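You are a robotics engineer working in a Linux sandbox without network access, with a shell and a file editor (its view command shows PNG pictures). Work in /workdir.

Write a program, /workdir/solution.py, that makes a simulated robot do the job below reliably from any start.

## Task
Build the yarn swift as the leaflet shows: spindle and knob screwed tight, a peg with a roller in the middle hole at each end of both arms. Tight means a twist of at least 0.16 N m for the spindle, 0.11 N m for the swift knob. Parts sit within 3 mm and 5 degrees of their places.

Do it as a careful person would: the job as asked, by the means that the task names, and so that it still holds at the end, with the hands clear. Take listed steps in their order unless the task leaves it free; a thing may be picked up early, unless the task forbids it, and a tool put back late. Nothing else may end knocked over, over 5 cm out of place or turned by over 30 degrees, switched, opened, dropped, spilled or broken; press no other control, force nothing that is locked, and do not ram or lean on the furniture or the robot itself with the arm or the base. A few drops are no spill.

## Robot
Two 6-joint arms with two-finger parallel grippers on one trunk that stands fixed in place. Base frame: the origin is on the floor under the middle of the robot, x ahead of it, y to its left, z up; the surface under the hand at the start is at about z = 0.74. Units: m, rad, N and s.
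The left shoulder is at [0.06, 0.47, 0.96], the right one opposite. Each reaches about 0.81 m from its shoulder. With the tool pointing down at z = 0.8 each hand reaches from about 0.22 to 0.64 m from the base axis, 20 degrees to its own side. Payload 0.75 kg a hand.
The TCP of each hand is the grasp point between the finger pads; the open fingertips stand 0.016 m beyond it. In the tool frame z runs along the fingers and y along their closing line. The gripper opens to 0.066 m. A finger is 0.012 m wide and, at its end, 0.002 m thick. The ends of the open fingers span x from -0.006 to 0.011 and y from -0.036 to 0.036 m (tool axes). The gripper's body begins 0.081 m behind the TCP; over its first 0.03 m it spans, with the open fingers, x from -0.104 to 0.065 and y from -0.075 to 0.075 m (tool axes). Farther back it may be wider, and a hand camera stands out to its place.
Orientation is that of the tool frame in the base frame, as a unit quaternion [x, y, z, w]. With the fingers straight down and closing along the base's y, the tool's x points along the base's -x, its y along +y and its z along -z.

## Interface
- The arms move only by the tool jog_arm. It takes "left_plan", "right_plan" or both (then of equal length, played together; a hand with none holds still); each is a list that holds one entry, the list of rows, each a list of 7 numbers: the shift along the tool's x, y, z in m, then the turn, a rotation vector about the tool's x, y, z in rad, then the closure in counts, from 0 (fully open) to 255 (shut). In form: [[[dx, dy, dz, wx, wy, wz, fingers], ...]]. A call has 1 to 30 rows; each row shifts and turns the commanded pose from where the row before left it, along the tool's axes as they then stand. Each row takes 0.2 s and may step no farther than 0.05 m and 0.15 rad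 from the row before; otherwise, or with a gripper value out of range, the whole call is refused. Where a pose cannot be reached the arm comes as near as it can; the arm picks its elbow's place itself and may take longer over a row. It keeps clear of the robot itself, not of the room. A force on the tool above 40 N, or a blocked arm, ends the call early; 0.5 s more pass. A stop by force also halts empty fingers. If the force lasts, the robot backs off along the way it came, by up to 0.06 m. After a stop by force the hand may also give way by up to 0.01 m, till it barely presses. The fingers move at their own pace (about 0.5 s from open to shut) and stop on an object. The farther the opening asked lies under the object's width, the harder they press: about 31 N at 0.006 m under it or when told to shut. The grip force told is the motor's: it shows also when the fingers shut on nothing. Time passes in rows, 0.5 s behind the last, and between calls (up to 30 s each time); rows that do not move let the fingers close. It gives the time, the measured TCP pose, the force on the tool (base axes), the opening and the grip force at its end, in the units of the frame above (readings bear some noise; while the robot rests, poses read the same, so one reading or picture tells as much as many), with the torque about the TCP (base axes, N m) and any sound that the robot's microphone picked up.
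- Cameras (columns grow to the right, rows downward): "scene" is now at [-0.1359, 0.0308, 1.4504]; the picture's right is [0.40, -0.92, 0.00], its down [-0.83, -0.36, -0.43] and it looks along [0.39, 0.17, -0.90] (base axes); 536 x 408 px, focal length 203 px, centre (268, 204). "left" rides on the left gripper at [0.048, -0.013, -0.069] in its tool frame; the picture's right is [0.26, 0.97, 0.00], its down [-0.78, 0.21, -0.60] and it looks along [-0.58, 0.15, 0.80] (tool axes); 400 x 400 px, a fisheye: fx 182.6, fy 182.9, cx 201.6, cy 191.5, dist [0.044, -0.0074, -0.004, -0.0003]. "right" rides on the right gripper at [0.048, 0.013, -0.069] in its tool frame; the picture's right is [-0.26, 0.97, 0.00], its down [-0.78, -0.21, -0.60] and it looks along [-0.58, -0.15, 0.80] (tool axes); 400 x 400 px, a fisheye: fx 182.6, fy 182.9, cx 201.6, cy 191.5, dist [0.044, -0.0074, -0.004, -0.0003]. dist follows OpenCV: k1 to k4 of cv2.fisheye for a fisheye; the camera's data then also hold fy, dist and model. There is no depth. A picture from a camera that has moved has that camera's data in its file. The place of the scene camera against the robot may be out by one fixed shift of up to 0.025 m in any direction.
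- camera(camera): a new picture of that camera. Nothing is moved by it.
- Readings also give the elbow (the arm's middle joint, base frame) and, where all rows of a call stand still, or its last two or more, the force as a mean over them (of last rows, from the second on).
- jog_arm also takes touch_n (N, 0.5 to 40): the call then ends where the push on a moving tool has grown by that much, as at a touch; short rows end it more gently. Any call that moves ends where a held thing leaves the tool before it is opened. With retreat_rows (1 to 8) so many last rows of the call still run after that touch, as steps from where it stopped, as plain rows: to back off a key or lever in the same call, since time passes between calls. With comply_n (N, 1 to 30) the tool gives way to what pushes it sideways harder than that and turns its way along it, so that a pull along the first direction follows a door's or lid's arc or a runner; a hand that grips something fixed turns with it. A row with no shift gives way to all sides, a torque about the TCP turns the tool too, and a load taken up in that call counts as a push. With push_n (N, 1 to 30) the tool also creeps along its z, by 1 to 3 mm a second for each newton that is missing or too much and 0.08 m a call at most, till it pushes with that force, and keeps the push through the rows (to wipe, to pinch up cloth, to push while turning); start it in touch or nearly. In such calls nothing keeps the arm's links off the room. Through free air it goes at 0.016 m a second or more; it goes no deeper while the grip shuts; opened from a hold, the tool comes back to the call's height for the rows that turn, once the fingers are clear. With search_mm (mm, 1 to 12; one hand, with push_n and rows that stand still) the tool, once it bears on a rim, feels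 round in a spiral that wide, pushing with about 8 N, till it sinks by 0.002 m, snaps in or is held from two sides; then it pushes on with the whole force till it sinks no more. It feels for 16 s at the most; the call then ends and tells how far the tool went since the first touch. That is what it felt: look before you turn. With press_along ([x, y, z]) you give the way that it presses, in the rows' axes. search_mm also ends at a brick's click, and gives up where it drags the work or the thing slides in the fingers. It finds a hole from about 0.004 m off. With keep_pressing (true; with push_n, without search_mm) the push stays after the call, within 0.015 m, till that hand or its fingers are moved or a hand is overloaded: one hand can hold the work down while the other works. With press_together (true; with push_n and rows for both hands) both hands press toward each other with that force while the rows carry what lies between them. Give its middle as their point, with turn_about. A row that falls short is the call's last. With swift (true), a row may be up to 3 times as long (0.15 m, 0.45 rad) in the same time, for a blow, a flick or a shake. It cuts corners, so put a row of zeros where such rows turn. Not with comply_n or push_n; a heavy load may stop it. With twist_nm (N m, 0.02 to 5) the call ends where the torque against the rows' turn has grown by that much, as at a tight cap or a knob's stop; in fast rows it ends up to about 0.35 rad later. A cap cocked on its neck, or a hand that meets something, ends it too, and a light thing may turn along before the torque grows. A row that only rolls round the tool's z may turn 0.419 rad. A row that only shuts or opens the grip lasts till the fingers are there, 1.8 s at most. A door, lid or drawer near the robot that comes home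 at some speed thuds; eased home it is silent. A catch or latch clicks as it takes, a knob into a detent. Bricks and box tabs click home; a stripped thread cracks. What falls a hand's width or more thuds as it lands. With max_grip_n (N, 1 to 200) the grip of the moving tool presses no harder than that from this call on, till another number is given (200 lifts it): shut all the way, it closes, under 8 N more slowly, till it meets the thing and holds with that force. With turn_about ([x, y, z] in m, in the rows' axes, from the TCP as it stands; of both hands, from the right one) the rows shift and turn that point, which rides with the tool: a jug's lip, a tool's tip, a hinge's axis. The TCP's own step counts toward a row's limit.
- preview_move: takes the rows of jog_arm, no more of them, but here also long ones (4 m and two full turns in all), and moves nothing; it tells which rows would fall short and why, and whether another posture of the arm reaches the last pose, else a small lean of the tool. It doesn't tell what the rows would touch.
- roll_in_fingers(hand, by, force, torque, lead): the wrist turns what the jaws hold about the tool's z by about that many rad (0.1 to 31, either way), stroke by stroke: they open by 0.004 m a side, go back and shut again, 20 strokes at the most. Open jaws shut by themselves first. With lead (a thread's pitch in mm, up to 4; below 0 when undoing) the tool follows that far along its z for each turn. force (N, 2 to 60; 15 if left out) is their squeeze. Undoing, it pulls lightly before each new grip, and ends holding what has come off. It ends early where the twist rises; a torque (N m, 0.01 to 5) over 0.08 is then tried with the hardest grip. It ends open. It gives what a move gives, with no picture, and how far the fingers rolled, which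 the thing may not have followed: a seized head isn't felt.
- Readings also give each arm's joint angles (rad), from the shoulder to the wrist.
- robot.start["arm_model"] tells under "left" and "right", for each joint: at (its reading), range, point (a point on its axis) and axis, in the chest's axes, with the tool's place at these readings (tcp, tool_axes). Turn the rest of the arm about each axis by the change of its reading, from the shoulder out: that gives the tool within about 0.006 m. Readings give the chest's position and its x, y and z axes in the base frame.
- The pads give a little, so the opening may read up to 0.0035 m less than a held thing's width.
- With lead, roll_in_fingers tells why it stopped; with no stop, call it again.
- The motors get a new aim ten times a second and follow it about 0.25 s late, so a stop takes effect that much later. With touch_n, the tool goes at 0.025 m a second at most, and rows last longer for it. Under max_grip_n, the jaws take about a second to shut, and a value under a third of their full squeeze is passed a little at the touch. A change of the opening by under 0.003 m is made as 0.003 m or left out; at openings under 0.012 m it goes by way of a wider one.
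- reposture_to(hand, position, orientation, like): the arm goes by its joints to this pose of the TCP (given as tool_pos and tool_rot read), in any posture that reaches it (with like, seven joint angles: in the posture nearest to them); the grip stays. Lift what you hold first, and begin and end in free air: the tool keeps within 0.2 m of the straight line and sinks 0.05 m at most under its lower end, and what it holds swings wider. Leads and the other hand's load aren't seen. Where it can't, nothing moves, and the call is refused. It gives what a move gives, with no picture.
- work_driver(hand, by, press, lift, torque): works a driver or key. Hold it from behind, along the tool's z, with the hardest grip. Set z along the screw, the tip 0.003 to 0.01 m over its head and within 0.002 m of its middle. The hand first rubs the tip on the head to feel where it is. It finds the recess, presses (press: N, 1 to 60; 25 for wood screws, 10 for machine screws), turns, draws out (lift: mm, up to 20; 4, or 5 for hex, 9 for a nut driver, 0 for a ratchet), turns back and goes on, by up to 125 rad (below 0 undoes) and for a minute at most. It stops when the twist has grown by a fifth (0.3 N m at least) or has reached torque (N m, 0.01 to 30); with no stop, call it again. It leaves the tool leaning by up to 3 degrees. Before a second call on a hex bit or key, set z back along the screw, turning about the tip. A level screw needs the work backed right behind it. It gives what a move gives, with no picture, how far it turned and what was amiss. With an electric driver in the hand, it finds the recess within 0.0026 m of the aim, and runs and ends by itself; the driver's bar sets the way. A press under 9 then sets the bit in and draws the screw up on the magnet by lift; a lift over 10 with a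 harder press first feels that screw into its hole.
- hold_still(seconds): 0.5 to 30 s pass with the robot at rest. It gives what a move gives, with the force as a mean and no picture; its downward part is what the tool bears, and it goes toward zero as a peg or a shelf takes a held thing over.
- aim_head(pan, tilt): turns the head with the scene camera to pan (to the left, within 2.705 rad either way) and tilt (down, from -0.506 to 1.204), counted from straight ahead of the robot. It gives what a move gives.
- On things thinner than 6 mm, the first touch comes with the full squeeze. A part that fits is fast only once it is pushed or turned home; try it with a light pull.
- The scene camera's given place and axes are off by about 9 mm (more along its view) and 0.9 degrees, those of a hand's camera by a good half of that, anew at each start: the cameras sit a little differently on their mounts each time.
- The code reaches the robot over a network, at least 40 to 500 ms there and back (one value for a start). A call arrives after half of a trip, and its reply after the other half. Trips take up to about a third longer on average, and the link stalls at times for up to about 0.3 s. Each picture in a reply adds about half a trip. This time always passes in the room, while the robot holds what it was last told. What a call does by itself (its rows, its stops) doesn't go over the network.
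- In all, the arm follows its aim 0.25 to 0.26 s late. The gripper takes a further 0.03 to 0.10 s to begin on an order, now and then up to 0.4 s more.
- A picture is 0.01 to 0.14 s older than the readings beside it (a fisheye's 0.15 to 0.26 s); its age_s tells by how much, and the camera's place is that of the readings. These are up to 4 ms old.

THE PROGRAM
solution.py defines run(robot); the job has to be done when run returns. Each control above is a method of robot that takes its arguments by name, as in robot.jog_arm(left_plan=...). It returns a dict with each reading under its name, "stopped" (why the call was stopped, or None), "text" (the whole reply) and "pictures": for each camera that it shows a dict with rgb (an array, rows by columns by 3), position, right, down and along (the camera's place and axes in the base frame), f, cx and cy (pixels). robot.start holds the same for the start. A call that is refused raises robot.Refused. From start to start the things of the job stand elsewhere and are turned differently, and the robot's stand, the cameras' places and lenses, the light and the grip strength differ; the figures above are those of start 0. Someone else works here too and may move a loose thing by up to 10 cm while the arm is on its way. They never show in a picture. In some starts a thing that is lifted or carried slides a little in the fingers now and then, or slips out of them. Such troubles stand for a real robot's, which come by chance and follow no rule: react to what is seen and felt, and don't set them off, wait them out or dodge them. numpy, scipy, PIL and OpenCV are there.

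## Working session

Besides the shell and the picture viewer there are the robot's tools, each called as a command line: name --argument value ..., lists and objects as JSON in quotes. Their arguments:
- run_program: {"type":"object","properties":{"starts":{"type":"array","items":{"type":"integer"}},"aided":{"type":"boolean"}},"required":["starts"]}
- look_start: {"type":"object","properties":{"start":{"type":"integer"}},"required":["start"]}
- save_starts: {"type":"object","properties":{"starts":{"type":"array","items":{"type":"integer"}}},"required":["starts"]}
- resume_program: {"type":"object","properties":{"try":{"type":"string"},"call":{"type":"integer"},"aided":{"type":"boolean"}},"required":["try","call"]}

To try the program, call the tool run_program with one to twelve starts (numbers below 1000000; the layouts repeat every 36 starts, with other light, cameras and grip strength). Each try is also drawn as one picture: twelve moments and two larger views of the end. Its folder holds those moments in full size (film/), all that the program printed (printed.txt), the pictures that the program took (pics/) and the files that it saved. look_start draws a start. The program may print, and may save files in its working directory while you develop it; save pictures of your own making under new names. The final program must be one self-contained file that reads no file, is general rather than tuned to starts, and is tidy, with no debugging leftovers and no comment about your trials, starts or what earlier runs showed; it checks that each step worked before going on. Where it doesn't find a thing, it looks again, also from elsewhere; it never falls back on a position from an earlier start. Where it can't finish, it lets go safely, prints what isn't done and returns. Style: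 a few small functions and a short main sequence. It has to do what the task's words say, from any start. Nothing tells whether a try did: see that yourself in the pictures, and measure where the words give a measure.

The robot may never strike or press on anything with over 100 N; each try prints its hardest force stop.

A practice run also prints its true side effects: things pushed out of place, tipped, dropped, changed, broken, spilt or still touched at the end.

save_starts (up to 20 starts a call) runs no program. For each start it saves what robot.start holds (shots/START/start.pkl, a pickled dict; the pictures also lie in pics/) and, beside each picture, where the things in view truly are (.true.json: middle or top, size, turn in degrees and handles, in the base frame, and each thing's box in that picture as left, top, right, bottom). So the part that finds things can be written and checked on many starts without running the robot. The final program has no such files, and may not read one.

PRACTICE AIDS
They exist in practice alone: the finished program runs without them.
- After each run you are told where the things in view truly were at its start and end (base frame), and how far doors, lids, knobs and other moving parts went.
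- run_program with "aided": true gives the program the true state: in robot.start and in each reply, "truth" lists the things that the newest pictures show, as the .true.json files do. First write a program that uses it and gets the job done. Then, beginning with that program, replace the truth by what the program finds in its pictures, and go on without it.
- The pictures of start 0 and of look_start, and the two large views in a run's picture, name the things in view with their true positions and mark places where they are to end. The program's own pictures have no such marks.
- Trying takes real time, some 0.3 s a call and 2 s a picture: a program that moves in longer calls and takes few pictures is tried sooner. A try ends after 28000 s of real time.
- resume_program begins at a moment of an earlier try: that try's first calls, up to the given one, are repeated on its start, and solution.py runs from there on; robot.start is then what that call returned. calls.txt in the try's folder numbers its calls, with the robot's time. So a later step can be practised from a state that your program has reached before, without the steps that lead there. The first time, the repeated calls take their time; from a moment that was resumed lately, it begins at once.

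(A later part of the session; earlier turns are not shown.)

```bash
cd /workdir; cat src/c_vision.py src/d_filter.py
```

```text
# ---------------------------------------------------------------- pictures

TINT = np.eye(3) - 1 / 6  # counts a change of hue twice as much as one of brightness
SHADOW = .82  # the table's brightness right beside a thing


class View:
    """A picture of a fisheye hand camera."""

    def __init__(self, picture, camera, screens):
        self.image = cv2.GaussianBlur(picture["rgb"].astype(np.float32), (0, 0), .6)
        self.camera, self.screens = camera, screens
        self.focal = np.array([picture["f"], picture["fy"]])
        self.middle = np.array([picture["cx"], picture["cy"]])
        self.angles = np.linspace(0, 1.45, 500)
        self.radii = self.angles * np.polyval([*picture["dist"][::-1], 1], self.angles ** 2)

    def project(self, points):
        p = apply(inv(self.camera.pose), points)
        r = np.hypot(p[..., 0], p[..., 1]) + 1e-12
        scale = np.interp(np.arctan2(r, p[..., 2]), self.angles, self.radii) / r
        return self.middle + self.focal * p[..., :2] * scale[..., None]

    def rays(self, pixels):
        p = (pixels - self.middle) / self.focal
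        r = norm(p, axis=-1, keepdims=True) + 1e-12
        angle, pose = np.interp(r, self.radii, self.angles), self.camera.pose
        return pose[:3, 3], np.concatenate([np.sin(angle) * p / r, np.cos(angle)], -1) @ pose[:3, :3].T

    def on_plane(self, pixels, z):
        eye, rays = self.rays(pixels)
        return eye + rays * (z - eye[2]) / np.minimum(rays[..., 2:], -.01)

    def sample(self, pixels):
        return cv2.remap(self.image, pixels.astype(np.float32), None, cv2.INTER_LINEAR)

    def inside(self, pixels):
        return norm(pixels - self.middle, axis=-1) < 186


def enter(planes, eye, rays):
    """Where rays enter a convex body: whether, how far from the eye and through which face."""
    slope = planes[:, :3] @ rays.T
    reach = -(planes[:, :3] @ eye + planes[:, 3])[:, None] / (slope + 1e-15)
    front = np.where(slope < 0, reach, -9)
    near, far = front.max(0), np.where(slope < 0, 9, reach).min(0)
    return (near < far) & (far > 0), near, front


def cast(view, pixels, bodies):
    """What these pixels should show: depth, number of the body (-1: the table) and colour."""
    eye, rays = view.rays(pixels)
    depth, owner, colour = np.full(len(rays), 9.), np.full(len(rays), -1), np.ones_like(rays)
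    for number, body in enumerate(bodies):
        pose = body.pose
        start, along = (eye - pose[:3, 3]) @ pose[:3, :3], rays @ pose[:3, :3]
        some = np.flatnonzero(enter(body.bounds, start, along)[0])
        for solid in body.solids[::-1]:  # its bores come first, and take their rays from the rest
            if not len(some):
                break
            if isinstance(solid, Bore):
                reach = (solid.ends[:, 2:] - start[2]) / along[some, 2]
                hit = norm(start + reach[1, :, None] * along[some] - solid.ends[1], axis=1) < solid.radius + .1 * MM
                hit &= along[some, 2] < 0
                near, up, tested, some = reach[0], np.ones(len(some)), some, some[~hit]
            else:
                hit, near, front = enter(solid.planes, start, along[some])
                up, tested = (solid.planes[:, :3] @ pose[2, :3])[front.argmax(0)].clip(-.4, 1), some
            hit &= (near < depth[tested]) & (near > 0)
            depth[tested[hit]], owner[tested[hit]] = near[hit], number
            colour[tested[hit]] = np.outer(solid.colour[3] + (1 - solid.colour[3]) * up[hit], solid.colour[:3])
    return depth, owner, colour


EDGE = np.dtype([("local", float, 3), ("point", float, 3), ("step", float, 3), ("owner", int), ("long", bool),
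                 ("shiny", bool), ("pixel", float, 2), ("normal", float, 2), ("mean", float, 3),
                 ("contrast", float, 3), ("weight", float), ("crease", bool)])


def contours(body, number, eye):
    """The points on a body's rims and creases that face the eye."""
    pose, found = body.pose, []
    for solid in body.solids:
        points, steps, one, other = solid.edges.transpose(1, 0, 2)
        sight = (eye - pose[:3, 3]) @ pose[:3, :3] - points
        sees_one, sees_other = (sight * one).sum(1) > 0, (sight * other).sum(1) > 0
        keep = (sees_one != sees_other) | sees_one & ((one * other).sum(1) < .8)
        edges = np.zeros(keep.sum(), EDGE)
        edges["local"], edges["long"], edges["crease"] = points[keep], solid.long[keep], (sees_one & sees_other)[keep]
        edges["point"], edges["step"] = apply(pose, points[keep]), steps[keep] @ pose[:3, :3].T
        edges["owner"], edges["shiny"] = number, solid.shiny
        found.append(edges)
    return np.concatenate(found)


def outline(view, bodies, others):
    """The edges of these bodies that the picture should show, with the contrast across each."""
    eye = view.camera.pose[:3, 3]
    edges = np.concatenate([contours(body, number, eye) for number, body in enumerate(bodies)])
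    edges["pixel"] = view.project(edges["point"])
    tangent = view.project(edges["point"] + edges["step"]) - edges["pixel"]
    edges["normal"] = unit(tangent[:, ::-1] * [-1, 1])
    spaced = np.diff(np.cumsum(norm(tangent, axis=1).clip(0, 2)) // 2, prepend=0) > 0
    edges = edges[spaced & view.inside(edges["pixel"])]
    across = edges["pixel"] + np.array([0, .9, -.9, 2.3, -2.3])[:, None, None] * edges["normal"]
    free = (cast(view, np.vstack(across[[0, 3, 4]]), view.screens)[1].reshape(3, -1) < 0).all(0)
    edges, across = edges[free], across[:, free]
    depth, owner, colour = cast(view, np.vstack(across), [*bodies, *others])
    colour[owner < 0] = SHADOW
    depth, owner, colour = depth.reshape(5, -1), owner.reshape(5, -1), colour.reshape(5, -1, 3)
    edges["mean"] = colour[1:].mean(0)
    edges["contrast"] = (colour[1::2] - colour[2::2]).mean(0) / edges["mean"] @ TINT
    size = norm(edges["contrast"], axis=1)
    clutter = norm((colour[1:3] - colour[3:]) / edges["mean"] @ TINT, axis=2).sum(0)
    edges["weight"] = np.where(edges["shiny"], .5, (size / .4).clip(0, 1) ** 2 * size / (size + 1.5 * clutter + 1e-6))
    plain = depth[0] > norm(edges["point"] - eye, axis=1) - .7 * MM
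    return edges[plain & (owner[1:3] == edges["owner"]).any(0) & (edges["weight"] > .15)]


def likeness(edges, difference):
    """How strongly, and how well (0 to 1), colour differences across edges agree with those expected."""
    seen = difference / edges["mean"] @ TINT
    size = np.sqrt(np.einsum("...k,...k", seen, seen)) + 1e-6
    strength = np.where(edges["shiny"], size, np.einsum("...k,...k", seen, unit(edges["contrast"])))
    enough = np.where(edges["shiny"], .25, .5 * norm(edges["contrast"], axis=1))
    return strength, (strength / enough).clip(0, 1) * (strength / size) ** 2


def match(view, edges, pixels, reach):
    """Looks across each edge for its place in the picture; gives those places and how good they are."""
    offsets = np.arange(-reach - 1.5, reach + 1.6, .5)
    profile = view.sample(pixels + offsets[:, None, None] * edges["normal"])
    strength, good = likeness(edges, profile[4:] - profile[:-4])
    before, here, after, offsets = strength[:-2], strength[1:-1], strength[2:], offsets[3:-3]
    good = good[1:-1] * (here >= before) * (here > after)
    merit = good * np.exp(-.5 * (offsets[:, None] / reach) ** 2) * (1 + .1 * here.clip(0, 2))
    best = merit.argmax(0), np.arange(len(edges))
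    fine = .25 * ((before - after) / np.minimum(before - 2 * here + after, -1e-6))[best].clip(-1, 1)
    return pixels + (offsets[best[0]] + fine)[:, None] * edges["normal"], good[best] * (good[best] > .2)


def search(view, edges, guesses):
    """Anneals random guesses (body, guess, step) toward the steps that lay the edges best on the picture."""
    def moved(some, steps):
        steps = steps[some["owner"]].swapaxes(0, 1)
        return view.project(some["point"] + steps[..., :3] + np.cross(steps[..., 3:], some["point"]))

    some = np.concatenate([kind[::len(kind) // 50 + 1] for kind in (edges[edges["long"]], edges[~edges["long"]])])
    doubt = np.std(moved(some, guesses[:, :50]) - some["pixel"])
    best, scale, count = np.zeros_like(guesses[:, :1]), 1., guesses.shape[1]
    while doubt * scale > 1.2:
        guesses = np.roll(guesses, 7, axis=1)
        steps = np.concatenate([best, best[:, np.arange(count) % best.shape[1]] + scale * guesses], 1)
        pixels, width = moved(some, steps), np.clip(doubt * scale / 2.5, 1.5, 4) * some["normal"]
        good = likeness(some, view.sample(pixels + width) - view.sample(pixels - width))[1]
        merit = good @ some["weight"] / some["weight"].sum()
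        merit -= .006 * ((pixels - some["pixel"]) ** 2).mean((1, 2)) / doubt ** 2
        best, scale = steps[:, np.argsort(-merit)[:12]], scale * .5
    return moved(edges, best[:, :1])[0]


def slopes(view, edges):
    """How far each edge moves along its normal, in pixels, for a step about the origin."""
    pixels = view.project(edges["point"] + np.vstack([np.zeros(3), 1e-5 * np.eye(3)])[:, None])
    slope = ((pixels[1:] - pixels[0]) * edges["normal"]).sum(2).T / 1e-5
    return pixels[0], np.c_[slope, np.cross(edges["point"], slope)]


def share_found(edges, found, ends_apart):
    """The share of a body's outline that was found; if asked, the lesser of those for its ends and its long sides."""
    weight = edges["weight"] * ~edges["shiny"] * ~edges["crease"]
    kinds = [weight * kind for kind in (edges["long"], ~edges["long"]) if ends_apart and weight @ kind > 10] or [weight]
    return min(kind @ found / max(kind.sum(), 1e-6) for kind in kinds)


# ---------------------------------------------------------------- the filter

ON_TABLE = spread(1, 1, .02, .01, .01, 1)


class Node:
    """A pose, relative to a parent, that the filter estimates."""

    def __init__(self, world, parent, local, doubt):
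        self.world, self.parent, self.local = world, parent, local
        self.block = slice(len(world.cov), len(world.cov) + len(doubt))
        world.cov = np.pad(world.cov, (0, len(doubt)))
        world.cov[self.block, self.block] = np.diag(doubt ** 2)
        world.nodes.append(self)

    @property
    def pose(self):
        return self.parent.pose @ self.local if self.parent else self.local

    def corrected(self, local, step):
        return nudge(local, step)

    def lever(self):
        """The step of this pose, about the origin, for a change of each of the filter's numbers."""
        lever = self.parent.lever() if self.parent else np.zeros((6, len(self.world.cov)))
        lever[:, self.block] = about(self.pose[:3, 3], self.parent.pose[:3, :3] if self.parent else np.eye(3))
        return lever


class Part(Node, Body):
    """A thing on the table (no parent), in a hand or in the swift."""

    def __init__(self, world, kind):
        Node.__init__(self, world, None, np.eye(4), ON_TABLE)
        Body.__init__(self, SHAPES[kind])
        self.kind, self.known, self.loose = kind, False, False
        self.shown = self.found = 0.0

    @property
    def centre(self):
        return apply(self.pose, (self.low + self.high) / 2)

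    def put(self, parent, pose, doubt, pivot=None):
        """Forgets the old estimate and starts from this pose in the base frame."""
        self.parent, self.local, self.known = parent, inv(parent.pose) @ pose if parent else pose, True
        self.world.cov[self.block] = self.world.cov[:, self.block] = 0
        self.loosen(doubt, pivot)

    def loosen(self, doubt, pivot=None):
        """Allows for a shift of this size, and a turn about the pivot, in the parent's axes."""
        lever = np.eye(6) if pivot is None else about(pivot - self.local[:3, 3])
        self.world.cov[self.block, self.block] += lever * doubt ** 2 @ lever.T
        self.loose = True

    def family(self):
        return [self] + [part for child in self.world.parts if child.parent is self for part in child.family()]


class Fixture(Body):
    """Solids that ride on a hand."""

    def __init__(self, arm, solids):
        super().__init__(solids)
        self.parent, self.lever = arm, arm.lever

    @property
    def pose(self):
        return self.parent.pose


class World:
    """All estimated poses and their covariance."""

    def __init__(self):
        self.nodes, self.cov, self.random = [], np.zeros((0, 0)), np.random.default_rng(0)
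        self.parts = [Part(self, kind) for kind in [*SHAPES, *[PEG, ROLLER] * 3]]
        self.arms, self.backdrop = [], TABLE

    def known(self, but=()):
        return [part for part in self.parts if part.known and part not in but]

    def all(self, kind):
        return [part for part in self.parts if part.kind == kind]

    def fit(self, view, bodies, needed=.35):
        """Corrects the estimate by the outlines of these bodies; gives those that the picture confirms."""
        before, others = [node.local for node in self.nodes], self.known(but=bodies)
        levers = np.array([body.lever() for body in bodies]) - view.camera.lever()
        change, trusted = np.zeros(len(self.cov)), np.ones(len(bodies), bool)

        def residuals():
            poses = np.array([body.pose for body in bodies])[edges["owner"]]
            edges["point"] = np.einsum("nij,nj->ni", poses[:, :3, :3], edges["local"]) + poses[:, :3, 3]
            pixels, slope = slopes(view, edges)
            return ((places - pixels) * edges["normal"]).sum(1), slope

        def solve(slack):
            miss, slope = residuals()
            weight = good * edges["weight"] * ~edges["shiny"] / (1 + (miss / slack) ** 2) / .8 ** 2
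            information, pull = np.zeros_like(self.cov), np.zeros_like(change)
            for number in np.flatnonzero(trusted):
                own = edges["owner"] == number
                weighed = levers[number].T @ (slope[own].T * weight[own])
                information += weighed @ slope[own] @ levers[number]
                pull += weighed @ miss[own]
            cov = np.linalg.solve(np.eye(len(change)) + self.cov @ information, self.cov)
            change[:] = cov @ (pull + information @ change)
            for node, local in zip(self.nodes, before):
                node.local = node.corrected(local, change[node.block])
            return (cov + cov.T) / 2

        edges = outline(view, bodies, others)
        for body in bodies:
            body.shown = body.found = 0.0
        if len(edges) < 8:
            return []
        values, vectors = np.linalg.eigh(self.cov)
        draws = vectors * np.sqrt(values.clip(0)) @ self.random.standard_normal((len(values), 500))
        start = search(view, edges, 1.3 * (levers @ draws).swapaxes(1, 2))
        for reach in (4, 3, 2):
            if reach < 4 and len(again := outline(view, bodies, others)) >= 8:
                edges, start = again, again["pixel"]
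            places, good = match(view, edges, start, reach)
            solve(99 if reach == 4 else reach / 3)
            solve(reach / 4)
        found = (abs(residuals()[0]) < 1) * (good / .6).clip(0, 1)
        for number, body in enumerate(bodies):
            own = edges["owner"] == number
            body.shown = edges["weight"][own] @ ~edges["shiny"][own]
            body.found = share_found(edges[own], found[own], body.parent is None)
            trusted[number] = body.shown > 8 and body.found > needed
        self.cov = solve(.5)
        note(view, edges, found)  #dev
        return list(itertools.compress(bodies, trusted))

    def follow(self, view):
        """Fits the parts that should lie still, then one by one those that may have moved."""
        loose = [part for part in self.known() if part.loose]
        firm = self.known(but=[member for part in loose for member in part.family()])
        seen = self.fit(view, firm) if firm else []
        for part in loose:
            if not any(part in other.family()[1:] for other in loose):
                seen += self.fit(view, part.family())
        for part in seen:
            part.loosen(.08 * ON_TABLE)
            part.loose = False
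        return seen
```

```bash
cd /workdir; cat src/e_arm.py src/f_plan.py
```

```text
# ---------------------------------------------------------------- the arms

LOWEST = np.array([-3.0, -1.78, .36, -1.9, .12, -2.95])
HIGHEST = np.array([3.0, 1.20, 2.75, 1.9, 2.15, 2.95])
LAG = np.array([4.5, 0, 7, 3, 3, 5]) * 1e-3  # rad by which friction keeps each joint short of its aim
LIFT_LAG = np.array([0, .024, 0, 0, 0, 0])  # and so much more for each metre of reach
RUN_UP = np.array([24, 40, 30, 24, 26, 32]) * 1e-3  # rad that bring each joint to a steady slide
STIFFNESS = np.array([170, 200, 220, 30, 80, 30])  # N m / rad
WOBBLE = spread(1.2, 1.2, .8, .25, .25, .6)  # the part of the tool's error that changes from pose to pose
WIDE = .066


def shoulder(side):
    return np.array([.06, .47 * side, .96])


def forward(side, joints):
    """The tool's pose, and its step for a turn of each joint."""
    links = ((0, 0, 0), (.0595, 0, .3), (0, 0, .3), (0, 0, 0), (0, 0, 0), (0, 0, .1998))
    T, axes, pivots = frame(shoulder(side)), [], []
    for angle, axis, link in zip(np.moveaxis(joints, -1, 0), (-side * Z, Y, Y, -side * Z, Y, -side * Z), links):
        T = T @ turned(axis, angle)
        axes.append(T[..., :3, :3] @ axis)
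        pivots.append(T[..., :3, 3])
        T = T @ frame(link)
    return T, np.moveaxis(np.concatenate([np.cross(axes, T[..., :3, 3] - np.array(pivots)), axes], -1), 0, -1)


def backward(side, T):
    """The joint angles for a pose of the tool, whether or not the joints go so far."""
    x, y, z = np.moveaxis(T[..., :3, 3] - .1998 * T[..., :3, 2] - shoulder(side), -1, 0)
    upper, crook = np.hypot(.0595, .3), np.arctan2(.0595, .3)
    bend = np.arccos(np.clip((x * x + y * y + z * z - upper ** 2 - .09) / (.6 * upper), -1, 1))
    swing = np.arctan2(y, x)
    lean = np.arctan2(np.hypot(x, y), z) - np.arctan2(.3 * np.sin(bend), upper + .3 * np.cos(bend))
    M = np.moveaxis(turned(Y, -lean - bend) @ turned(Z, -swing) @ T, (-2, -1), (0, 1))
    return np.stack([-side * swing, lean - crook, bend + crook, -side * np.arctan2(M[1, 2], M[0, 2]),
                     np.arccos(np.clip(M[2, 2], -1, 1)), -side * np.arctan2(M[2, 1], -M[2, 0])], -1)


def leeway(joints):
    """How far the nearest joint is from its limit."""
    return np.minimum(joints - LOWEST, HIGHEST - joints).min(-1)


class Arm(Node):
    """One arm with its camera. Its pose is the true one: the reading plus the estimated errors.

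    These are the wobble (6), the joints' offsets (6) and sag (3), and the shoulder's shift (3).
    """

    def __init__(self, world, robot, name):
        super().__init__(world, None, np.zeros(18), np.r_[WOBBLE, .02, .015, .015, .05, .03, .03, [.02] * 3, [.005] * 3])
        self.robot, self.name, self.side = robot, name, 1 if name == "left" else -1
        self.take_in(robot.start)
        self.aim, self.closure, self.looked_at = self.reading, 0, self.joints
        self.aim_known, self.sag, self.lead = False, np.array([0, -.007, -.011, 0, 0, 0]), np.zeros(6)
        picture = robot.start["pictures"][name]
        axes = Rotation.from_matrix(np.array([picture[key] for key in ("right", "down", "along")]).T).as_matrix()
        mount = inv(self.reading) @ frame(picture["position"], axes)
        self.camera = Node(world, self, mount, spread(4, 4, 5, .3, .3, .3))
        self.table_colour = np.array([130., 148, 162])
        world.arms.append(self)

    def errors(self, joints):
        steps = forward(self.side, joints)[1]
        same = np.broadcast_to(np.eye(6), steps.shape)
        return np.concatenate([same, steps, (steps * steps[..., 2:3, :])[..., [1, 2, 4]], same[..., :3]], -1)

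    @property
    def load(self):
        return next((part for part in self.world.parts if part.parent is self), None)

    @property
    def pose(self):
        return nudge(self.reading, self.effect @ self.local)

    def corrected(self, local, step):
        return local + step

    def lever(self):
        lever = np.zeros((6, len(self.world.cov)))
        lever[:, self.block] = about(self.pose[:3, 3]) @ self.effect
        return lever

    def pose_at(self, joints):
        return nudge(forward(self.side, joints)[0], self.errors(joints) @ self.local)

    def joints_for(self, pose):
        """The joint readings at which the tool truly has this pose."""
        joints = backward(self.side, pose)
        for _ in range(2):
            joints = backward(self.side, nudge(pose, -self.errors(joints) @ self.local))
        return joints

    def take_in(self, reply):
        turn = Rotation.from_quat(reply[self.name + "_tool_rot"]).as_matrix()
        self.reading = frame(reply[self.name + "_tool_pos"], turn)
        self.joints = backward(self.side, self.reading)
        self.effect = self.errors(self.joints)
        self.opening = reply[self.name + "_grip_width"]
        self.force = np.array(reply[self.name + "_contact_force"])
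        return reply

    def call(self, control, **how):
        """Uses one of the robot's own routines, which leave it aiming about where it is."""
        reply = self.take_in(getattr(self.robot, control)(hand=self.name, **how))
        self.aim, self.aim_known = self.reading, False
        return reply

    def send(self, aims, **how):
        """Commands these poses, a row each, and keeps track of where the robot is aiming."""
        for first in range(0, len(aims), 30):
            poses = [self.aim, *aims[first:first + 30]]
            rows = [[*gap(np.eye(4), inv(a) @ b).tolist(), self.closure] for a, b in zip(poses, poses[1:])]
            reply = self.take_in(self.robot.jog_arm(**{self.name + "_plan": [rows]}, **how))
            self.aim = poses[-1]
            if reply["stopped"]:
                self.aim, self.aim_known = self.reading, False
                raise Trouble(reply["stopped"])
        return reply

    def regain_aim(self):
        """Tells the robot, in free air, to aim just where it is thought to."""
        if not self.aim_known:
            joints = self.joints.clip(LOWEST + .1, HIGHEST - .1)
            pose = forward(self.side, joints)[0]
            self.call("reposture_to", position=pose[:3, 3].tolist(), like=np.insert(joints, 2, 0).tolist(),
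                      orientation=Rotation.from_matrix(pose[:3, :3]).as_quat().tolist())
            self.aim, self.aim_known = pose, True

    def run(self, way, push=0, **how):
        """Goes through these joint angles, aiming off by what sag, friction and a downward push will take."""
        aims, levers = [self.aim], -forward(self.side, way)[1][:, 2]
        for row, (last, joints, lever) in enumerate(zip([self.joints, *way], way, levers), 1):
            bent = lever * push * min(row / 3, 1) / STIFFNESS
            self.lead = np.clip(self.lead + 2 * (joints - last), -LAG - 2 * LIFT_LAG * lever, LAG)
            self.lead[1] *= push <= 0
            aim = np.clip(joints + self.sag + self.lead + bent, LOWEST, HIGHEST)
            aims += list(between(aims[-1], forward(self.side, aim)[0], .048))
        return self.send(aims[1:], **how)

    def line(self, pose, pace=.02):
        """Moves straight to a pose, by at most pace a row."""
        return self.run(self.joints_for(between(self.pose, pose, pace)))

    def approach(self, pose, trust=.7):
        """Comes down on a pose in free air, always in the same way, and learns from what is amiss."""
        joints, above = self.joints_for(raised(pose, [0, .005]))
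        run_up = RUN_UP * np.where([0, 1, 1, 0, 1, 0], np.sign(above - joints), [1, 0, 0, -1, 0, 1])
        self.run(joints + np.outer([1, 1, .8, .6, .45, .3, .15, 0], run_up))
        say('approach', mm(gap(pose, self.pose)))  #dev
        self.sag += trust * np.clip(joints - self.joints, -.02, .02)

    def grip(self, opening, **how):
        self.closure = int(np.clip(round(255 * (1 - opening / WIDE)), 0, 255))
        return self.send([self.aim], **how)

    def picture(self):
        """Takes a picture and scales its colours to those of the table."""
        kept = np.exp(-.02 - norm(self.joints - self.looked_at) / .8)
        wobble, cov = slice(self.block.start, self.block.start + 6), self.world.cov
        self.local, self.looked_at = self.local * np.r_[[kept] * 6, [1] * 12], self.joints
        cov[wobble] *= kept
        cov[:, wobble] *= kept
        cov[wobble, wobble] += np.diag((1 - kept ** 2) * WOBBLE ** 2 + spread(0, 0, 0, .1, .1, .4) ** 2)
        hand = Fixture(self, fingers(self.opening) + knuckles(self.opening))
        view = View(self.robot.camera(camera=self.name)["pictures"][self.name], self.camera, [PLATE, hand])
        pixels = np.mgrid[10:400:12, 10:300:12].reshape(2, -1).T
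        x, y, _ = view.on_plane(pixels, TABLE).T
        bare = view.inside(pixels) & (.2 < x) & (x < .65) & (-.35 < y) & (y < .85)
        bare &= cast(view, pixels, view.screens + self.world.known())[1] < 0
        if bare.sum() > 20:
            self.table_colour = np.median(view.sample(pixels[None, bare])[0], 0)
        view.image /= self.table_colour.astype(np.float32)
        return view

    def look(self):
        """Takes a picture and corrects the estimate by it; gives the parts that it confirms."""
        self.view = self.picture()
        return self.world.follow(self.view)

    def find_camera(self):
        """Finds how the camera sits on the hand from the outlines of the fingers."""
        for opening in (WIDE, .04, .02):
            self.grip(opening)
            view = self.picture()
            view.screens = [Fixture(self, knuckles(self.opening) + [box((-60, 20), (-99, 99), (-70, -42), "finger", step=999)])]
            self.world.fit(view, [Fixture(self, fingers(self.opening))], needed=.25)
        self.grip(WIDE)


# ---------------------------------------------------------------- room to move

CELL, CORNER, GRID = 2 * MM, np.array([-.1, -.9]), (1050, 550)
DOWN = turned(Y, np.pi)


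def cells(points):
    return ((points[..., :2] - CORNER) / CELL).round().astype(int).clip(0, np.array(GRID[::-1]) - 1)


def disc(radius):
    return cv2.getStructuringElement(cv2.MORPH_ELLIPSE, (2 * round(radius / CELL) + 1,) * 2)


def heights_of(bodies):
    """A map of how high these bodies stand."""
    heights = np.full(GRID, TABLE, np.float32)
    solids = [apply(body.pose, solid.corners) for body in bodies for solid in body.solids]
    for corners in sorted(solids, key=lambda corners: corners[:, 2].max()):
        cv2.fillConvexPoly(heights, cv2.convexHull(cells(corners).astype(np.int32)), corners[:, 2].max())
    return heights


class Relief:
    """The heights of all that stands in the way of a hand."""

    def __init__(self, world, but=()):
        self.widened = {0: np.maximum(world.backdrop, heights_of([PLATE, MOUNTS, *world.known(but)]))}

    def room(self, points, margin):
        """How far the lowest of these points is above all that stands within the margin."""
        if margin not in self.widened:
            self.widened[margin] = cv2.dilate(self.widened[0], disc(margin))
        column, row = np.moveaxis(cells(points), -1, 0)
        return (points[..., 2] - self.widened[margin][row, column]).min(-1)


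def lattice(low, high, spacing):
    counts = np.ceil(np.subtract(high, low) / spacing).astype(int) + 1
    return np.array(list(itertools.product(*map(np.linspace, low, high, counts))))


def finger_points(opening):
    ends = np.array([solid.corners for solid in fingers(opening)]).reshape(2, 2, 2, 2, 3)
    along, across = np.array([0, .06, .13, .2, .3, .42, .55, .7, .85, 1, 1.15]), np.linspace(0, 1, 5)
    return np.einsum("ai,bj,faybk->fyijk", [1 - along, along], [1 - across, across], ends).reshape(-1, 3)


HOUSING = np.vstack([lattice((-104, -75, -81), (65, 75, -81), 22), lattice((-104, -75, -150), (65, 75, -115), 45),
                     lattice((35, -28, -66), (62, 28, -66), 28), lattice((-45, -45, -240), (45, 45, -190), 45)]) * MM


def travel(arm, goal):
    """Takes the hand up, over all that is in the way, and down to a pose."""
    load, start = arm.load, arm.pose
    relief, points = Relief(arm.world, but=[load]), np.vstack([HOUSING, finger_points(arm.opening)[::4]])
    if load:
        points = np.vstack([points, apply(load.local, lattice(load.low, load.high, .03))])
    for level, bow in itertools.product(np.arange(.78, 1.1, .02), (0, -.06, .06, -.12)):
        tops = [raised(pose, max(0, level - pose[2, 3])) for pose in (start, goal)]
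        first, last = arm.joints_for(np.array(tops)).clip(LOWEST, HIGHEST)
        middle = backward(arm.side, frame(bow * X) @ forward(arm.side, (first + last) / 2)[0])
        share = np.linspace(0, 1, int(max(abs(last - first).max() / .12, norm(gap(*tops)[:3]) / .03)) + 2)[:, None]
        across = (first + share * (last - first) + share * (1 - share) * (4 * middle - 2 * (first + last))).clip(LOWEST, HIGHEST)
        if relief.room(apply(arm.pose_at(across), points), .02).min() > .018:
            up, down = between(start, tops[0], .025), between(tops[1], goal, .025)
            return arm.run(np.vstack([arm.joints_for(up), across[1:], arm.joints_for(down)]).clip(LOWEST, HIGHEST))
    raise Trouble("no free way for the hand")


# ---------------------------------------------------------------- choosing grasps

# Where the pads take a part (along its length, and height), how far the fingertips go beyond, and its width there.
HOLDS = {kind: np.array(hold) * MM for kind, hold in {
    **dict.fromkeys(BARS, (28, 10, 5, 28)), SPINDLE: (0, 26, 6, 28), SLEEVE: (0, 10, 6, 26), THRUST: (0, 5, 4, 44),
    WASHER: (0, 5, 4, 26), KNOB: (0, 9, 6, 34), PEG: (0, 58, 7, 10), ROLLER: (0, 49, 9, 32)}.items()}
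TIP = np.array([3.5, 0, 16.9]) * MM
PITCHES = np.array([0, *[sign * angle for angle in (10, 20, 28, 35, 45, 55, 65, 78, 90, 102, 115, 125, 135, 150, 165)
                         for sign in (1, -1)], 180]) * DEG
NEVER = 1e3


def twins(part, pose):
    """The poses in which the part looks and fits the same."""
    if part.kind in BARS:
        return pose @ turned(Z, [0, np.pi])
    level = np.arctan2(pose[2, 1], pose[2, 0]) if abs(pose[2, 2]) < .7 else 0
    poses = pose @ turned(Z, level + np.arange(24) * 15 * DEG)
    return poses if part.kind in (SPINDLE, KNOB) else np.vstack([poses, poses @ raised(DOWN, part.high[2])])


def tool_on(part, poses, pitch):
    """The tool's poses for holding a part, drawn back so that the fingertips clear the table."""
    along, height, bite, width = HOLDS[part.kind]
    tools = poses @ frame((along, 0, height)) @ turned(Y, pitch) @ DOWN @ frame(bite * Z - TIP)
    tips = np.vstack([solid.corners[:4] for solid in fingers(width + 10 * MM)])
    low = (TABLE + MM - apply(tools, tips)[..., 2].min(-1)) / np.maximum(-tools[..., 2, 2], .1)
    return tools @ frame(np.multiply.outer(low.clip(0, bite), -Z))


def strain(arm, tools, opening, relief):
    """How awkward these poses of the tool are: tilted, near a joint's limit or close to things."""
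    cost, some = np.full(tools.shape[:-2], NEVER), tools[..., 2, 2] < -.3
    some[some] = leeway(backward(arm.side, tools[some])) > -.1
    if some.any():
        tools = tools[some]
        joints = arm.joints_for(tools)
        tips, housing = apply(tools, finger_points(opening)), apply(tools, HOUSING)
        free = np.minimum(leeway(joints), (joints[:, 2] - LOWEST[2]) / 2.5)
        possible = (free > .06) & (relief.room(tips, 2 * MM) > 0) & (relief.room(housing, 10 * MM) > 3 * MM)
        cost[some] = np.where(possible, 2 * np.arccos(-tools[:, 2, 2].clip(-1, 1)) ** 2 + 4 * (.3 - free).clip(0)
                              + .03 * joints[:, 5] ** 2 + .6 * (relief.room(tips, 6 * MM) < 0)
                              + .3 * (relief.room(tips, 10 * MM) < 0) + .6 * (relief.room(housing, .02) < .012), NEVER)
    return cost


def holds(part, pose, relief):
    """The strain of holding a part in this pose, for each arm, pitch of the fingers and twin pose."""
    tools = tool_on(part, twins(part, pose), PITCHES[:, None])
    return np.array([strain(arm, tools, HOLDS[part.kind][3] + 14 * MM, relief) for arm in part.world.arms])


def resting(part, spot, yaw=0., lying=False):
    """The pose of a part that stands or lies on the table with its middle over this spot."""
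    pose = turned(Z, yaw) @ turned(Y, (98 if part.kind == SPINDLE else 90) * DEG * lying)
    corners = apply(pose, np.vstack([solid.corners for solid in part.solids]))
    return frame([*(spot[:2] - apply(pose, (part.low + part.high) / 2)[:2]), TABLE - corners[:, 2].min()]) @ pose


def free_spots(relief, radius, wanted, count):
    """Bare places on the table, well apart, that make wanted(places) smallest."""
    spots = lattice((.24, -.45, TABLE), (.56, .6, TABLE), .01)
    space = cv2.distanceTransform((relief.widened[0] < TABLE + MM).astype(np.uint8), cv2.DIST_L2, 5) * CELL
    space = space[tuple(cells(spots).T[::-1])] - radius
    cost, found = wanted(spots) + 4 * (.04 - space).clip(0) + NEVER * (space < .012), []
    while len(found) < count and cost.min() < NEVER:
        found.append(spots[cost.argmin()])
        cost[norm(spots - found[-1], axis=1) < .07] = NEVER
    return found


def route(part, goal, upright=False):
    """The easiest way to bring a part to a goal, if need be setting it down to change hand or grasp.

    Gives the strain and the first leg: the arm, the tool's pose on the part and where to set it down (None: the goal).
    """
    relief = Relief(part.world, but=[part])
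    first, last = holds(part, part.pose, relief), holds(part, goal, relief).min(2) + NEVER * upright * (PITCHES != 0)
    stops, ends = [None], [last]
    if (first.min(2) + last).min() > 2 and part.kind not in BARS:
        lying = part.pose[2, 2] < .7
        for middle in ((.33, 0), (.36, .45), (.36, -.3))[:3 if lying else 1]:
            for spot in free_spots(relief, norm(part.high - part.low) / 2 if lying else part.high[0],
                                   lambda spots: norm((spots[:, :2] - middle) * [.5, 1], axis=1), 2 if lying else 5):
                stops += [resting(part, spot)] * (part.kind not in (SPINDLE, PEG))
                stops += [resting(part, spot, yaw, True) for yaw in np.arange(8 * lying) * np.pi / 4]
        ends += [holds(part, stop, relief).min(2) + .7 for stop in stops[1:]]
    ends = np.array(ends)
    onward = np.r_[0, [NEVER] * (len(ends) - 1)]
    for _ in range(2):
        onward = np.minimum(onward, ((ends[:, None] + ends).min((2, 3)) + onward).min(1))
    total = first + (ends + onward[:, None, None])[..., None]
    stop, arm, pitch, twin = np.unravel_index(total.argmin(), total.shape)
    grasp = inv(part.pose) @ tool_on(part, twins(part, part.pose)[twin], PITCHES[pitch])
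    say('route', part.kind, total.min(), 'stop', stop, part.world.arms[arm].name, 'pitch', PITCHES[pitch] / DEG)  #dev
    return total.min(), part.world.arms[arm], grasp, stops[stop]
```

```bash
cd /workdir; cat src/h_skills.py dev/x0.py dev/mk.sh dev/lib.py dev/harness.py dev/lg
```

```text
# ---------------------------------------------------------------- handling a part

IN_FINGERS = spread(.5, .1, .5, .15, 1, .2)  # how far a held part may shift between two looks


class Seat:
    """Where a part belongs on another one, or on the table; entry is the height at which they first meet."""

    def __init__(self, parent, local, entry=0.):
        self.parent, self.local, self.entry = parent, local, entry * MM

    pose = Node.pose


def facing(arm, point, yaw=0., tilt=0.):
    """A pose with the fingers down, tilted away from the shoulder."""
    away = heading(point - shoulder(arm.side))
    return frame(point) @ turned(Z, away) @ turned(Y, -tilt * DEG) @ turned(Z, yaw * DEG - away) @ DOWN


def park(arm):
    rest = facing(arm, np.array([.38, .12 + .48 * arm.side, .97]))
    if norm(gap(arm.pose, rest)[:3]) > .05:
        travel(arm, rest)


def go(arm, pose):
    """Clears the other hand away and moves this one to a pose in free air."""
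    park(next(other for other in arm.world.arms if other is not arm))
    travel(arm, pose)
    arm.regain_aim()


def top_of(part):
    return max(apply(part.pose, solid.corners)[:, 2].max() for solid in part.solids)


def see(arm, part):
    seen = arm.look()
    if part not in seen and part.parent not in seen:
        raise Trouble(f"the {part.kind} is not where it was thought to be")


def reach_for(arm, part, grasp):
    """Brings the open fingers down around a part."""
    over = min(top_of(part) - apply(part.pose @ grasp, TIP)[2], .035) + .012
    go(arm, raised(part.pose @ grasp, over + .04))
    arm.grip(HOLDS[part.kind][3] + 16 * MM)
    see(arm, part)
    for trust in (1, .5):
        arm.approach(raised(part.pose @ grasp, over), trust)
    see(arm, part)
    for _ in range(4):
        arm.line(part.pose @ grasp, .005)
        miss = apply(inv(arm.pose) @ part.pose @ grasp, TIP) - TIP
        say('at grasp', miss / MM)  #dev
        if (abs(miss) < np.array([1.5, 2, 1.2]) * MM).all():
            break


def take(arm, part, grasp):
    """Grips a part and lifts it clear."""
    reach_for(arm, part, grasp)
    arm.grip(0)
    say('GRIP', part.kind, arm.opening / MM)  #dev
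    off_centre = apply(inv(arm.pose) @ part.pose, HOLDS[part.kind][1] * Z if part.kind == SPINDLE else (part.low + part.high) / 2)[1]
    part.put(arm, frame(-off_centre * arm.pose[:3, 1]) @ part.pose, spread(1.2, .4, 1.2, .4, 1.5, .6), TIP)
    arm.line(raised(arm.pose, .035), .005)
    see(arm, part)


def line_up(arm, part, seat):
    """Holds the part just over its seat; gives the function for its exact place there."""
    options = twins(part, seat.pose)
    cost = strain(arm, options @ inv(part.local), arm.opening + 12 * MM, Relief(arm.world, but=[part]))
    if cost.min() >= NEVER:
        raise Trouble(f"the {part.kind} cannot be put in place as it is held")
    twin = inv(seat.pose) @ options[cost.argmin()]

    def tool():
        return seat.pose @ twin @ inv(part.local)

    go(arm, raised(tool(), seat.entry + .035))
    for attempt in range(7):
        part.loosen(IN_FINGERS * (3 if attempt == 0 else 1), TIP)
        see(arm, part)
        miss = gap(seat.pose, part.pose @ inv(twin))
        say('LINE UP', mm(miss))  #dev
        if attempt > 1 and norm(miss[:2]) < (.5 + .12 * attempt) * MM or attempt and not seat.parent:
            break
        arm.approach(raised(tool(), seat.entry + (.012 if attempt == 0 else .004)), 1 / min(attempt + 1, 3))
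    return tool()


def sink(arm, part, tool, push):
    """Lowers the held part until the tool has this pose, feeling around wherever it catches."""
    def height():
        return apply(arm.pose, TIP)[2] - apply(tool, TIP)[2]

    caught = 0
    while caught < 4:
        before = height()
        aim = raised(tool, max(before - 9 * MM, -MM))
        if caught:
            turns = np.arange(1, 25) * np.pi / 4
            radius = np.sin(turns / 6) * (1 + caught) * MM
            stir = np.c_[np.cos(turns), np.sin(turns), np.zeros((24, 3)), 8 * np.sin(turns * .6)] * radius[:, None]
            arm.run(arm.joints_for(nudge(raised(tool, before), stir)), push)
        else:
            arm.line(aim, .003)
        say('sink', caught, height() / MM, mm(gap(tool, arm.pose)), arm.force)  #dev
        if height() < 1.2 * MM:
            arm.run(arm.joints_for(np.array([tool] * 3)), push)
            say('pushed', height() / MM, mm(gap(tool, arm.pose)), arm.force)  #dev
            return True
        caught = caught + 1 if before - height() < 3 * MM else 0
    return False


def let_go(arm, part, parent):
    """Opens the fingers and draws the hand up."""
    arm.line(arm.pose)
    part.put(parent, part.pose, spread(1, 1, 1, 1, 1, 1))
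    arm.grip(arm.opening + 14 * MM)
    arm.line(raised(arm.pose, .04), .01)


def truth(kind):
    say('TRUTH',[(t['name'],t['centre'],t['yaw'],t['tilt']) for t in (DEV.truth if isinstance(DEV.truth,list) else sum(DEV.truth.values(),[])) if t['name'] in kind])
def begin(robot):
    world=World(); L,R=Arm(world,robot,'left'),Arm(world,robot,'right'); from_truth(world)
    for A in(R,L): A.regain_aim(); park(A)
    for A in(R,L): A.find_camera(); A.look()
    return world,L,R
def shake(world):
    for p in world.known():
        if p.kind==BASE: p.loosen(ON_TABLE*1.5)
def carry(part,seat,push=5,upright=False,keep=False):
    while 1:
        c,arm,grasp,stop=route(part,seat.pose,upright); assert c<NEVER
        take(arm,part,grasp); truth([part.kind]); s=seat if stop is None else Seat(None,stop)
        tool=line_up(arm,part,s); truth([part.kind,BASE]); checkpoint(part.world,'lined up '+part.kind)
        ok=sink(arm,part,tool,push if stop is None else 2); say('SUNK',ok)
        if stop is None and keep: return arm
        if stop is None: shake(part.world)
        let_go(arm,part,s.parent); arm.look(); say('PLACED',part.kind,mm(gap(s.pose,part.pose))); truth([part.kind,BASE])
        if stop is None: checkpoint(part.world,'done '+part.kind); return arm
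def resume(robot,path):
    world=restore('/workdir/runs/'+path,robot)
    for A in world.arms: A.take_in(robot.start)
    return (world,*world.arms)
def at(z,yaw=0,x=0): return frame([x*MM,0,z*MM])@turned(Z,yaw*DEG)
def turn_arms(arm,pale,angle):
    world=arm.world; hub=frame(pale.pose[:3,3])@turned(Z,heading(pale.pose[:3,0]))
    cages=(turned(Z,np.arange(4)*np.pi/2)[:,None]@frame([.075,0,.011])@turned(Z,[0,np.pi])@DOWN@frame(-TIP)).reshape(-1,4,4)
    arcs=hub@turned(Z,angle*np.sin(np.linspace(0,np.pi/2,int(abs(angle)/.06)+4)))@cages[:,None]
    relief=Relief(world); cost=strain(arm,arcs[:,0],.045,relief)+strain(arm,raised(arcs,.1),.045,relief).max(1); say(cost)
    arc=arcs[cost.argmin()]; local=inv(pale.pose)@arc[0]
    go(arm,raised(arc[0],.04)); arm.grip(.05); arm.look(); arm.approach(raised(pale.pose@local,.02),1); arm.line(pale.pose@local,.005); arm.grip(.031)
    arm.run(arm.joints_for(arc)); arm.grip(.05); arm.line(raised(arm.pose,.04),.01)
    pale.local=pale.local@turned(Z,angle); pale.loosen(spread(0,0,0,0,0,3)); arm.look(); truth([PALE,RED,BASE]); say('TURNED',heading(pale.local[:3,0])/DEG)
#!/bin/bash
# dev build: sources + harness + given experiment
cd /workdir; (echo "import os; os.environ['OPENBLAS_NUM_THREADS']='1'"; cat src/*.py dev/harness.py "$@") > solution.py; python3 -c "import ast;ast.parse(open('solution.py').read())"
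import os; os.environ['OPENBLAS_NUM_THREADS']='1'
import glob,sys
sys.path.insert(0,'/workdir/dev')
from cam import readlog
for f in sorted(glob.glob('/workdir/src/*.py'))+['/workdir/dev/harness.py']: exec(compile(open(f).read(),f,'exec'))
os.path.exists('/workdir/view/a.png') and os.remove('/workdir/view/a.png')

# ================================================================ development harness
import pickle, os, time, sys, traceback
np.set_printoptions(precision=1, suppress=True, linewidth=200)
class DEV: out=None; n=0; t=0; rgb=None; pic=0; notes=[]; truth={}; save=True; view=None
def say(*a):
    if DEV.out is None: DEV.out=open('log.txt','w')
    print('[%d %.0f]'%(DEV.n,DEV.t),*[round(float(x),3) if isinstance(x,(float,np.floating)) else x for x in a],file=DEV.out,flush=True)
def note(view,edges,found):
    if not DEV.save: return
    if DEV.view is not view: DEV.view=view; DEV.notes=[]
    DEV.notes.append((view.project(edges['point']),found)); k=3
    im=cv2.resize(((DEV.rgb/255.)**.8*255).astype(np.uint8)[:330,:,::-1],None,fx=k,fy=k,interpolation=cv2.INTER_CUBIC)
    for P,F in DEV.notes:
        for p,f in zip(np.round((P+.5)*k-.5).astype(int).tolist(),F): cv2.circle(im,p,1,(0,255,0) if f>.4 else (0,0,255),-1)
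    os.makedirs('o',exist_ok=True); cv2.imwrite('o/%04d.jpg'%DEV.pic,im,[cv2.IMWRITE_JPEG_QUALITY,85])
class Logged:
    def __init__(s,robot):
        s._r=robot; s.start=robot.start; s.Refused=robot.Refused; s._f=open('log.pkl','wb'); s._keep('start',{},robot.start)
    def _keep(s,name,kw,r):
        DEV.t=r.get('t',DEV.t); r=dict(r)
        if name=='camera':
            c=kw['camera']; DEV.rgb=r['pictures'][c]['rgb']; DEV.pic=DEV.n
            r['pictures']={c:{**r['pictures'][c],'rgb':cv2.imencode('.png',DEV.rgb)[1]}}
        if r.get('truth'): DEV.truth=r['truth']
        pickle.dump((name,kw,r),s._f); s._f.flush()
    def __getattr__(s,name):
        if name.startswith('_'): raise AttributeError(name)
        def call(**kw):
            r=getattr(s._r,name)(**kw); DEV.n+=1; s._keep(name,kw,r)
            more={k:v for k,v in kw.items() if not k.endswith('_plan')}
            extra=[l for l in r['text'].split('\n') if l and not l.startswith(('left_','right_','chest','head','t:','left joints','right joints','stopped'))]
            if name!='camera' and (more or extra or r['stopped']): say('CALL',name,more,r['stopped'],' | '.join(extra)[:500])
            return r
        return call
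    def __reduce__(s): return (str,('robot',))
def mm(step): return np.r_[step[:3]/MM,step[3:]/DEG]
class Pick(pickle.Pickler):
    def persistent_id(s,o):
        if isinstance(o,Logged): return 'robot'
        if isinstance(o,type) and globals().get(o.__name__) is o and o.__module__==__name__: return 'class:'+o.__name__
        if isinstance(o,View): return 'none'
        if isinstance(o,list):
            for k,v in SHAPES.items():
                if v is o: return 'shape:'+k
class Unpick(pickle.Unpickler):
    def persistent_load(s,p):
        return s.robot if p=='robot' else None if p=='none' else globals()[p[6:]] if p[:5]=='class' else SHAPES[p[6:]]
def checkpoint(state,label=''):
    os.makedirs('c',exist_ok=True); say('CHECKPOINT',label)
    with open('c/%04d.pkl'%DEV.n,'wb') as f: Pick(f,1).dump(state)
def restore(path,robot):
    u=Unpick(open(path,'rb')); u.robot=robot; DEV.n=int(path[-8:-4]); return u.load()
def true_pose(t):
    if t['tilt']>45:
        R=rot(Z*t['yaw']*DEG)@rot(X*t['tilt']*DEG)
    else: R=rot(Z*t['yaw']*DEG)
    return frame(np.array(t['centre'])-R[:,2]*t['size'][2]/2,R)
def start_number(): return int(os.getcwd().split('start')[-1].split('_')[0])
def from_truth(world):
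    ts=pickle.load(open('/workdir/dev/allt.pkl','rb'))[start_number()%36]
    for t in ts:
        p=next((p for p in world.all(t['name']) if not p.known),None)
        if p: p.put(None,true_pose(t),spread(2,2,.5,.5,.5,5) if p.kind==SPINDLE else ON_TABLE*.5); p.loose=p.kind==SPINDLE
    t=sorted([t for t in ts if t['name']==PEG],key=lambda t:t['centre'][1])[2]
    world.all(RACK)[0].put(None,frame([*t['centre'][:2],TABLE],rot(Z*t['yaw']*DEG)),ON_TABLE)
    K={0:(.2,-.085),2:(.238,-.257),3:(.26,-.06),6:(.251,-.217),8:(.214,-.04)}
    if start_number()%36 in K: world.all(KNOB)[0].put(None,frame([*K[start_number()%36],TABLE]),ON_TABLE)
def report(world): say('SEEN',' '.join('%s:%.0f/%.2f'%(p.kind.split()[-1] if p.kind not in(PALE,RED,THRUST) else p.kind.split()[0],p.shown,p.found) for p in world.known() if p.shown>8))
_look=Arm.look
def look(self):
    os.makedirs('c',exist_ok=True)
    with open('c/%04d.pkl'%DEV.n,'wb') as f: Pick(f,1).dump(self.world)
    t=time.process_time(); r=_look(self); report(self.world); say('  wobble',mm(self.local[:6]),'cpu',time.process_time()-t); return r
Arm.look=look
#!/bin/bash
# lg run start [grep -v pattern] 
d=/workdir/runs/$(printf %03d $1)_start$2; grep -v "wobble\|reposture_to\|${3:-SEEN}" $d/log.txt | cut -c1-${W:-220}; tail -n 6 $d/printed.txt
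```

```bash
cd /workdir; cat /tmp/x.py; cat dev/cam.py dev/ov.py dev/raw.py dev/ed.py dev/tr.py; ls runs/030_start108; ls view
```

```text
def run(robot):
    robot=Logged(robot); world=World(); L,R=Arm(world,robot,'left'),Arm(world,robot,'right'); DEV.save=False
    for A in(R,L): A.regain_aim(); park(A)
    for A in(R,L): A.find_camera()
    robot.camera(camera='scene')
    S=[(L,.36,.82,0,0),(L,.48,.82,90,0),(L,.56,.72,0,15),(L,.5,.6,90,0),(L,.36,.47,0,0),(L,.58,.45,0,15),(L,.5,.35,-90,0),(L,.55,.18,0,15),(L,.46,.12,-90,0),(L,.36,.12,0,0),
       (R,.36,-.1,0,0),(R,.46,-.12,90,0),(R,.55,-.15,0,15),(R,.58,-.36,0,15),(R,.48,-.35,90,0),(R,.36,-.36,0,0)]
    for A,x,y,yaw,t in S:
        go(A,facing(A,np.array([x,y,.96]),yaw,t)); A.picture()
    for t in pickle.load(open('/workdir/dev/allt.pkl','rb'))[start_number()%36]:
        if t['name'] in(BASE,FOOT,SPINDLE):
            c=np.array(t['centre']); A=L if c[1]>0 else R; d=c-shoulder(A.side); tilt=np.clip((norm(d[:2])-.5)*180,0,45)
            go(A,facing(A,c,heading(d)/DEG,tilt)@frame([-.01,0,-.14])); A.picture()
import numpy as np, json, pickle, cv2
from PIL import Image
def load(path):
    d=json.load(open(path.replace('.png','.json')))
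    d={k:(np.array(v) if isinstance(v,list) else v) for k,v in d.items()}
    d['rgb']=np.array(Image.open(path).convert('RGB')); return d
def axes(c): return np.array([c['right'],c['down'],c['along']]).T
def proj_cam(c,P):
    P=np.asarray(P,float)
    if 'dist' in c:
        r=np.hypot(P[...,0],P[...,1])+1e-12; t=np.arctan2(r,P[...,2]); k=c['dist']
        td=t*(1+k[0]*t**2+k[1]*t**4+k[2]*t**6+k[3]*t**8)
        return np.stack([c['cx']+c['f']*td*P[...,0]/r,c['cy']+c['fy']*td*P[...,1]/r],-1)
    return np.stack([c['cx']+c['f']*P[...,0]/P[...,2],c['cy']+c['f']*P[...,1]/P[...,2]],-1)
def proj(c,P): return proj_cam(c,(np.asarray(P,float)-c['position'])@axes(c))
def ray_cam(c,uv):
    uv=np.asarray(uv,float)
    x=(uv[...,0]-c['cx'])/c['f']; y=(uv[...,1]-c['cy'])/c.get('fy',c['f'])
    if 'dist' in c:
        td=np.hypot(x,y)+1e-12; t=td.copy(); k=c['dist']
        for _ in range(8): t=td/(1+k[0]*t**2+k[1]*t**4+k[2]*t**6+k[3]*t**8)
        return np.stack([np.sin(t)*x/td,np.sin(t)*y/td,np.cos(t)],-1)
    d=np.stack([x,y,np.ones_like(x)],-1); return d/np.linalg.norm(d,axis=-1,keepdims=True)
def ray(c,uv): return ray_cam(c,uv)@axes(c).T
def onz(c,uv,z):
    d=ray(c,uv); return c['position']+d*((z-c['position'][2])/d[...,2])[...,None]
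def readlog(d):
    out=[]
    with open(d+'/log.pkl','rb') as f:
        while True:
            try: out.append(pickle.load(f))
            except EOFError: break
    return out
import sys,glob,cv2,numpy as np
# ov.py run cols width n n n ... [crop x0,y0,x1,y1 in source px]
d,cols,w=sys.argv[1],int(sys.argv[2]),int(sys.argv[3]); ims=[]; crop=None
import os; os.path.exists('view/a.png') and os.remove('view/a.png')
d=(glob.glob('runs/'+d) or [d])[0]
for n in sys.argv[4:]:
    if ',' in n: crop=[3*int(x) for x in n.split(',')]; continue
    im=cv2.imread('%s/o/%04d.jpg'%(d,int(n)))
    if crop: im=im[crop[1]:crop[3],crop[0]:crop[2]]
    im=cv2.resize(im,(w,w*im.shape[0]//im.shape[1]),interpolation=cv2.INTER_AREA); cv2.putText(im,n,(4,22),0,.8,(0,255,255),2); ims.append(im)
while len(ims)%cols: ims.append(ims[0]*0)
cv2.imwrite('view/a.png',np.vstack([np.hstack(ims[i:i+cols]) for i in range(0,len(ims),cols)]))
import sys,glob,cv2,numpy as np,os
sys.path.insert(0,'/workdir/dev')
from cam import readlog
# raw.py run first_call cols width [crop] n ...
os.path.exists('view/a.png') and os.remove('view/a.png')
L=readlog(glob.glob('/workdir/runs/'+sys.argv[1])[0]); n0,cols,w=map(int,sys.argv[2:5]); crop=[0,0,400,400]; ims=[]
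for n in sys.argv[5:]:
    if ',' in n: crop=[int(x) for x in n.split(',')]; continue
    p=list(L[int(n)-n0][2]['pictures'].values())[0]; im=cv2.imdecode(p['rgb'],1)[crop[1]:crop[3],crop[0]:crop[2],::-1]
    im=cv2.resize(((im/255.)**float(os.environ.get('G',.7))*255).astype(np.uint8),(w,w*im.shape[0]//im.shape[1]),interpolation=cv2.INTER_CUBIC); cv2.putText(im,n,(4,22),0,.8,(0,255,255),2); ims.append(im)
while len(ims)%cols: ims.append(ims[0]*0)
cv2.imwrite('view/a.png',np.vstack([np.hstack(ims[i:i+cols]) for i in range(0,len(ims),cols)]))
def path(p): return p if p[0]=='/' else '/workdir/'+p if '/' in p else __import__('glob').glob('/workdir/src/%s*'%p)[0]
def sub(p,a,b,n=1):
    p=path(p); s=open(p).read(); assert s.count(a)==n,(s.count(a),a); open(p,'w').write(s.replace(a,b))
def span(p,a,b,new):
    p=path(p); s=open(p).read(); i=s.index(a); j=s.index(b,i+1) if b else len(s); open(p,'w').write(s[:i]+new+s[j:])
import sys,glob
sys.path.insert(0,'/workdir/dev')
from cam import readlog
# tr.py run first_call names...
d=glob.glob('/workdir/runs/'+sys.argv[1])[0]; n0=int(sys.argv[2]); last={}
for i,(name,kw,r) in enumerate(readlog(d)):
    for t in r.get('truth') or []:
        if any(k in t['name'] for k in sys.argv[3:]):
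            v=(t['centre'],t['yaw'],t['tilt'])
            if v not in last.setdefault(t['name'],[])[-(8 if t['name'] in('wooden peg','yarn roller') else 1):]: last[t['name']].append(v); print(n0+i,round(r['t']),t['name'],*v)
calls.txt
film
film.png
log.pkl
log.txt
pics
printed.txt
solution.py
a.png
all0.png
all1.png
all2.png
left.png
map0.png
map1.png
right.png
```

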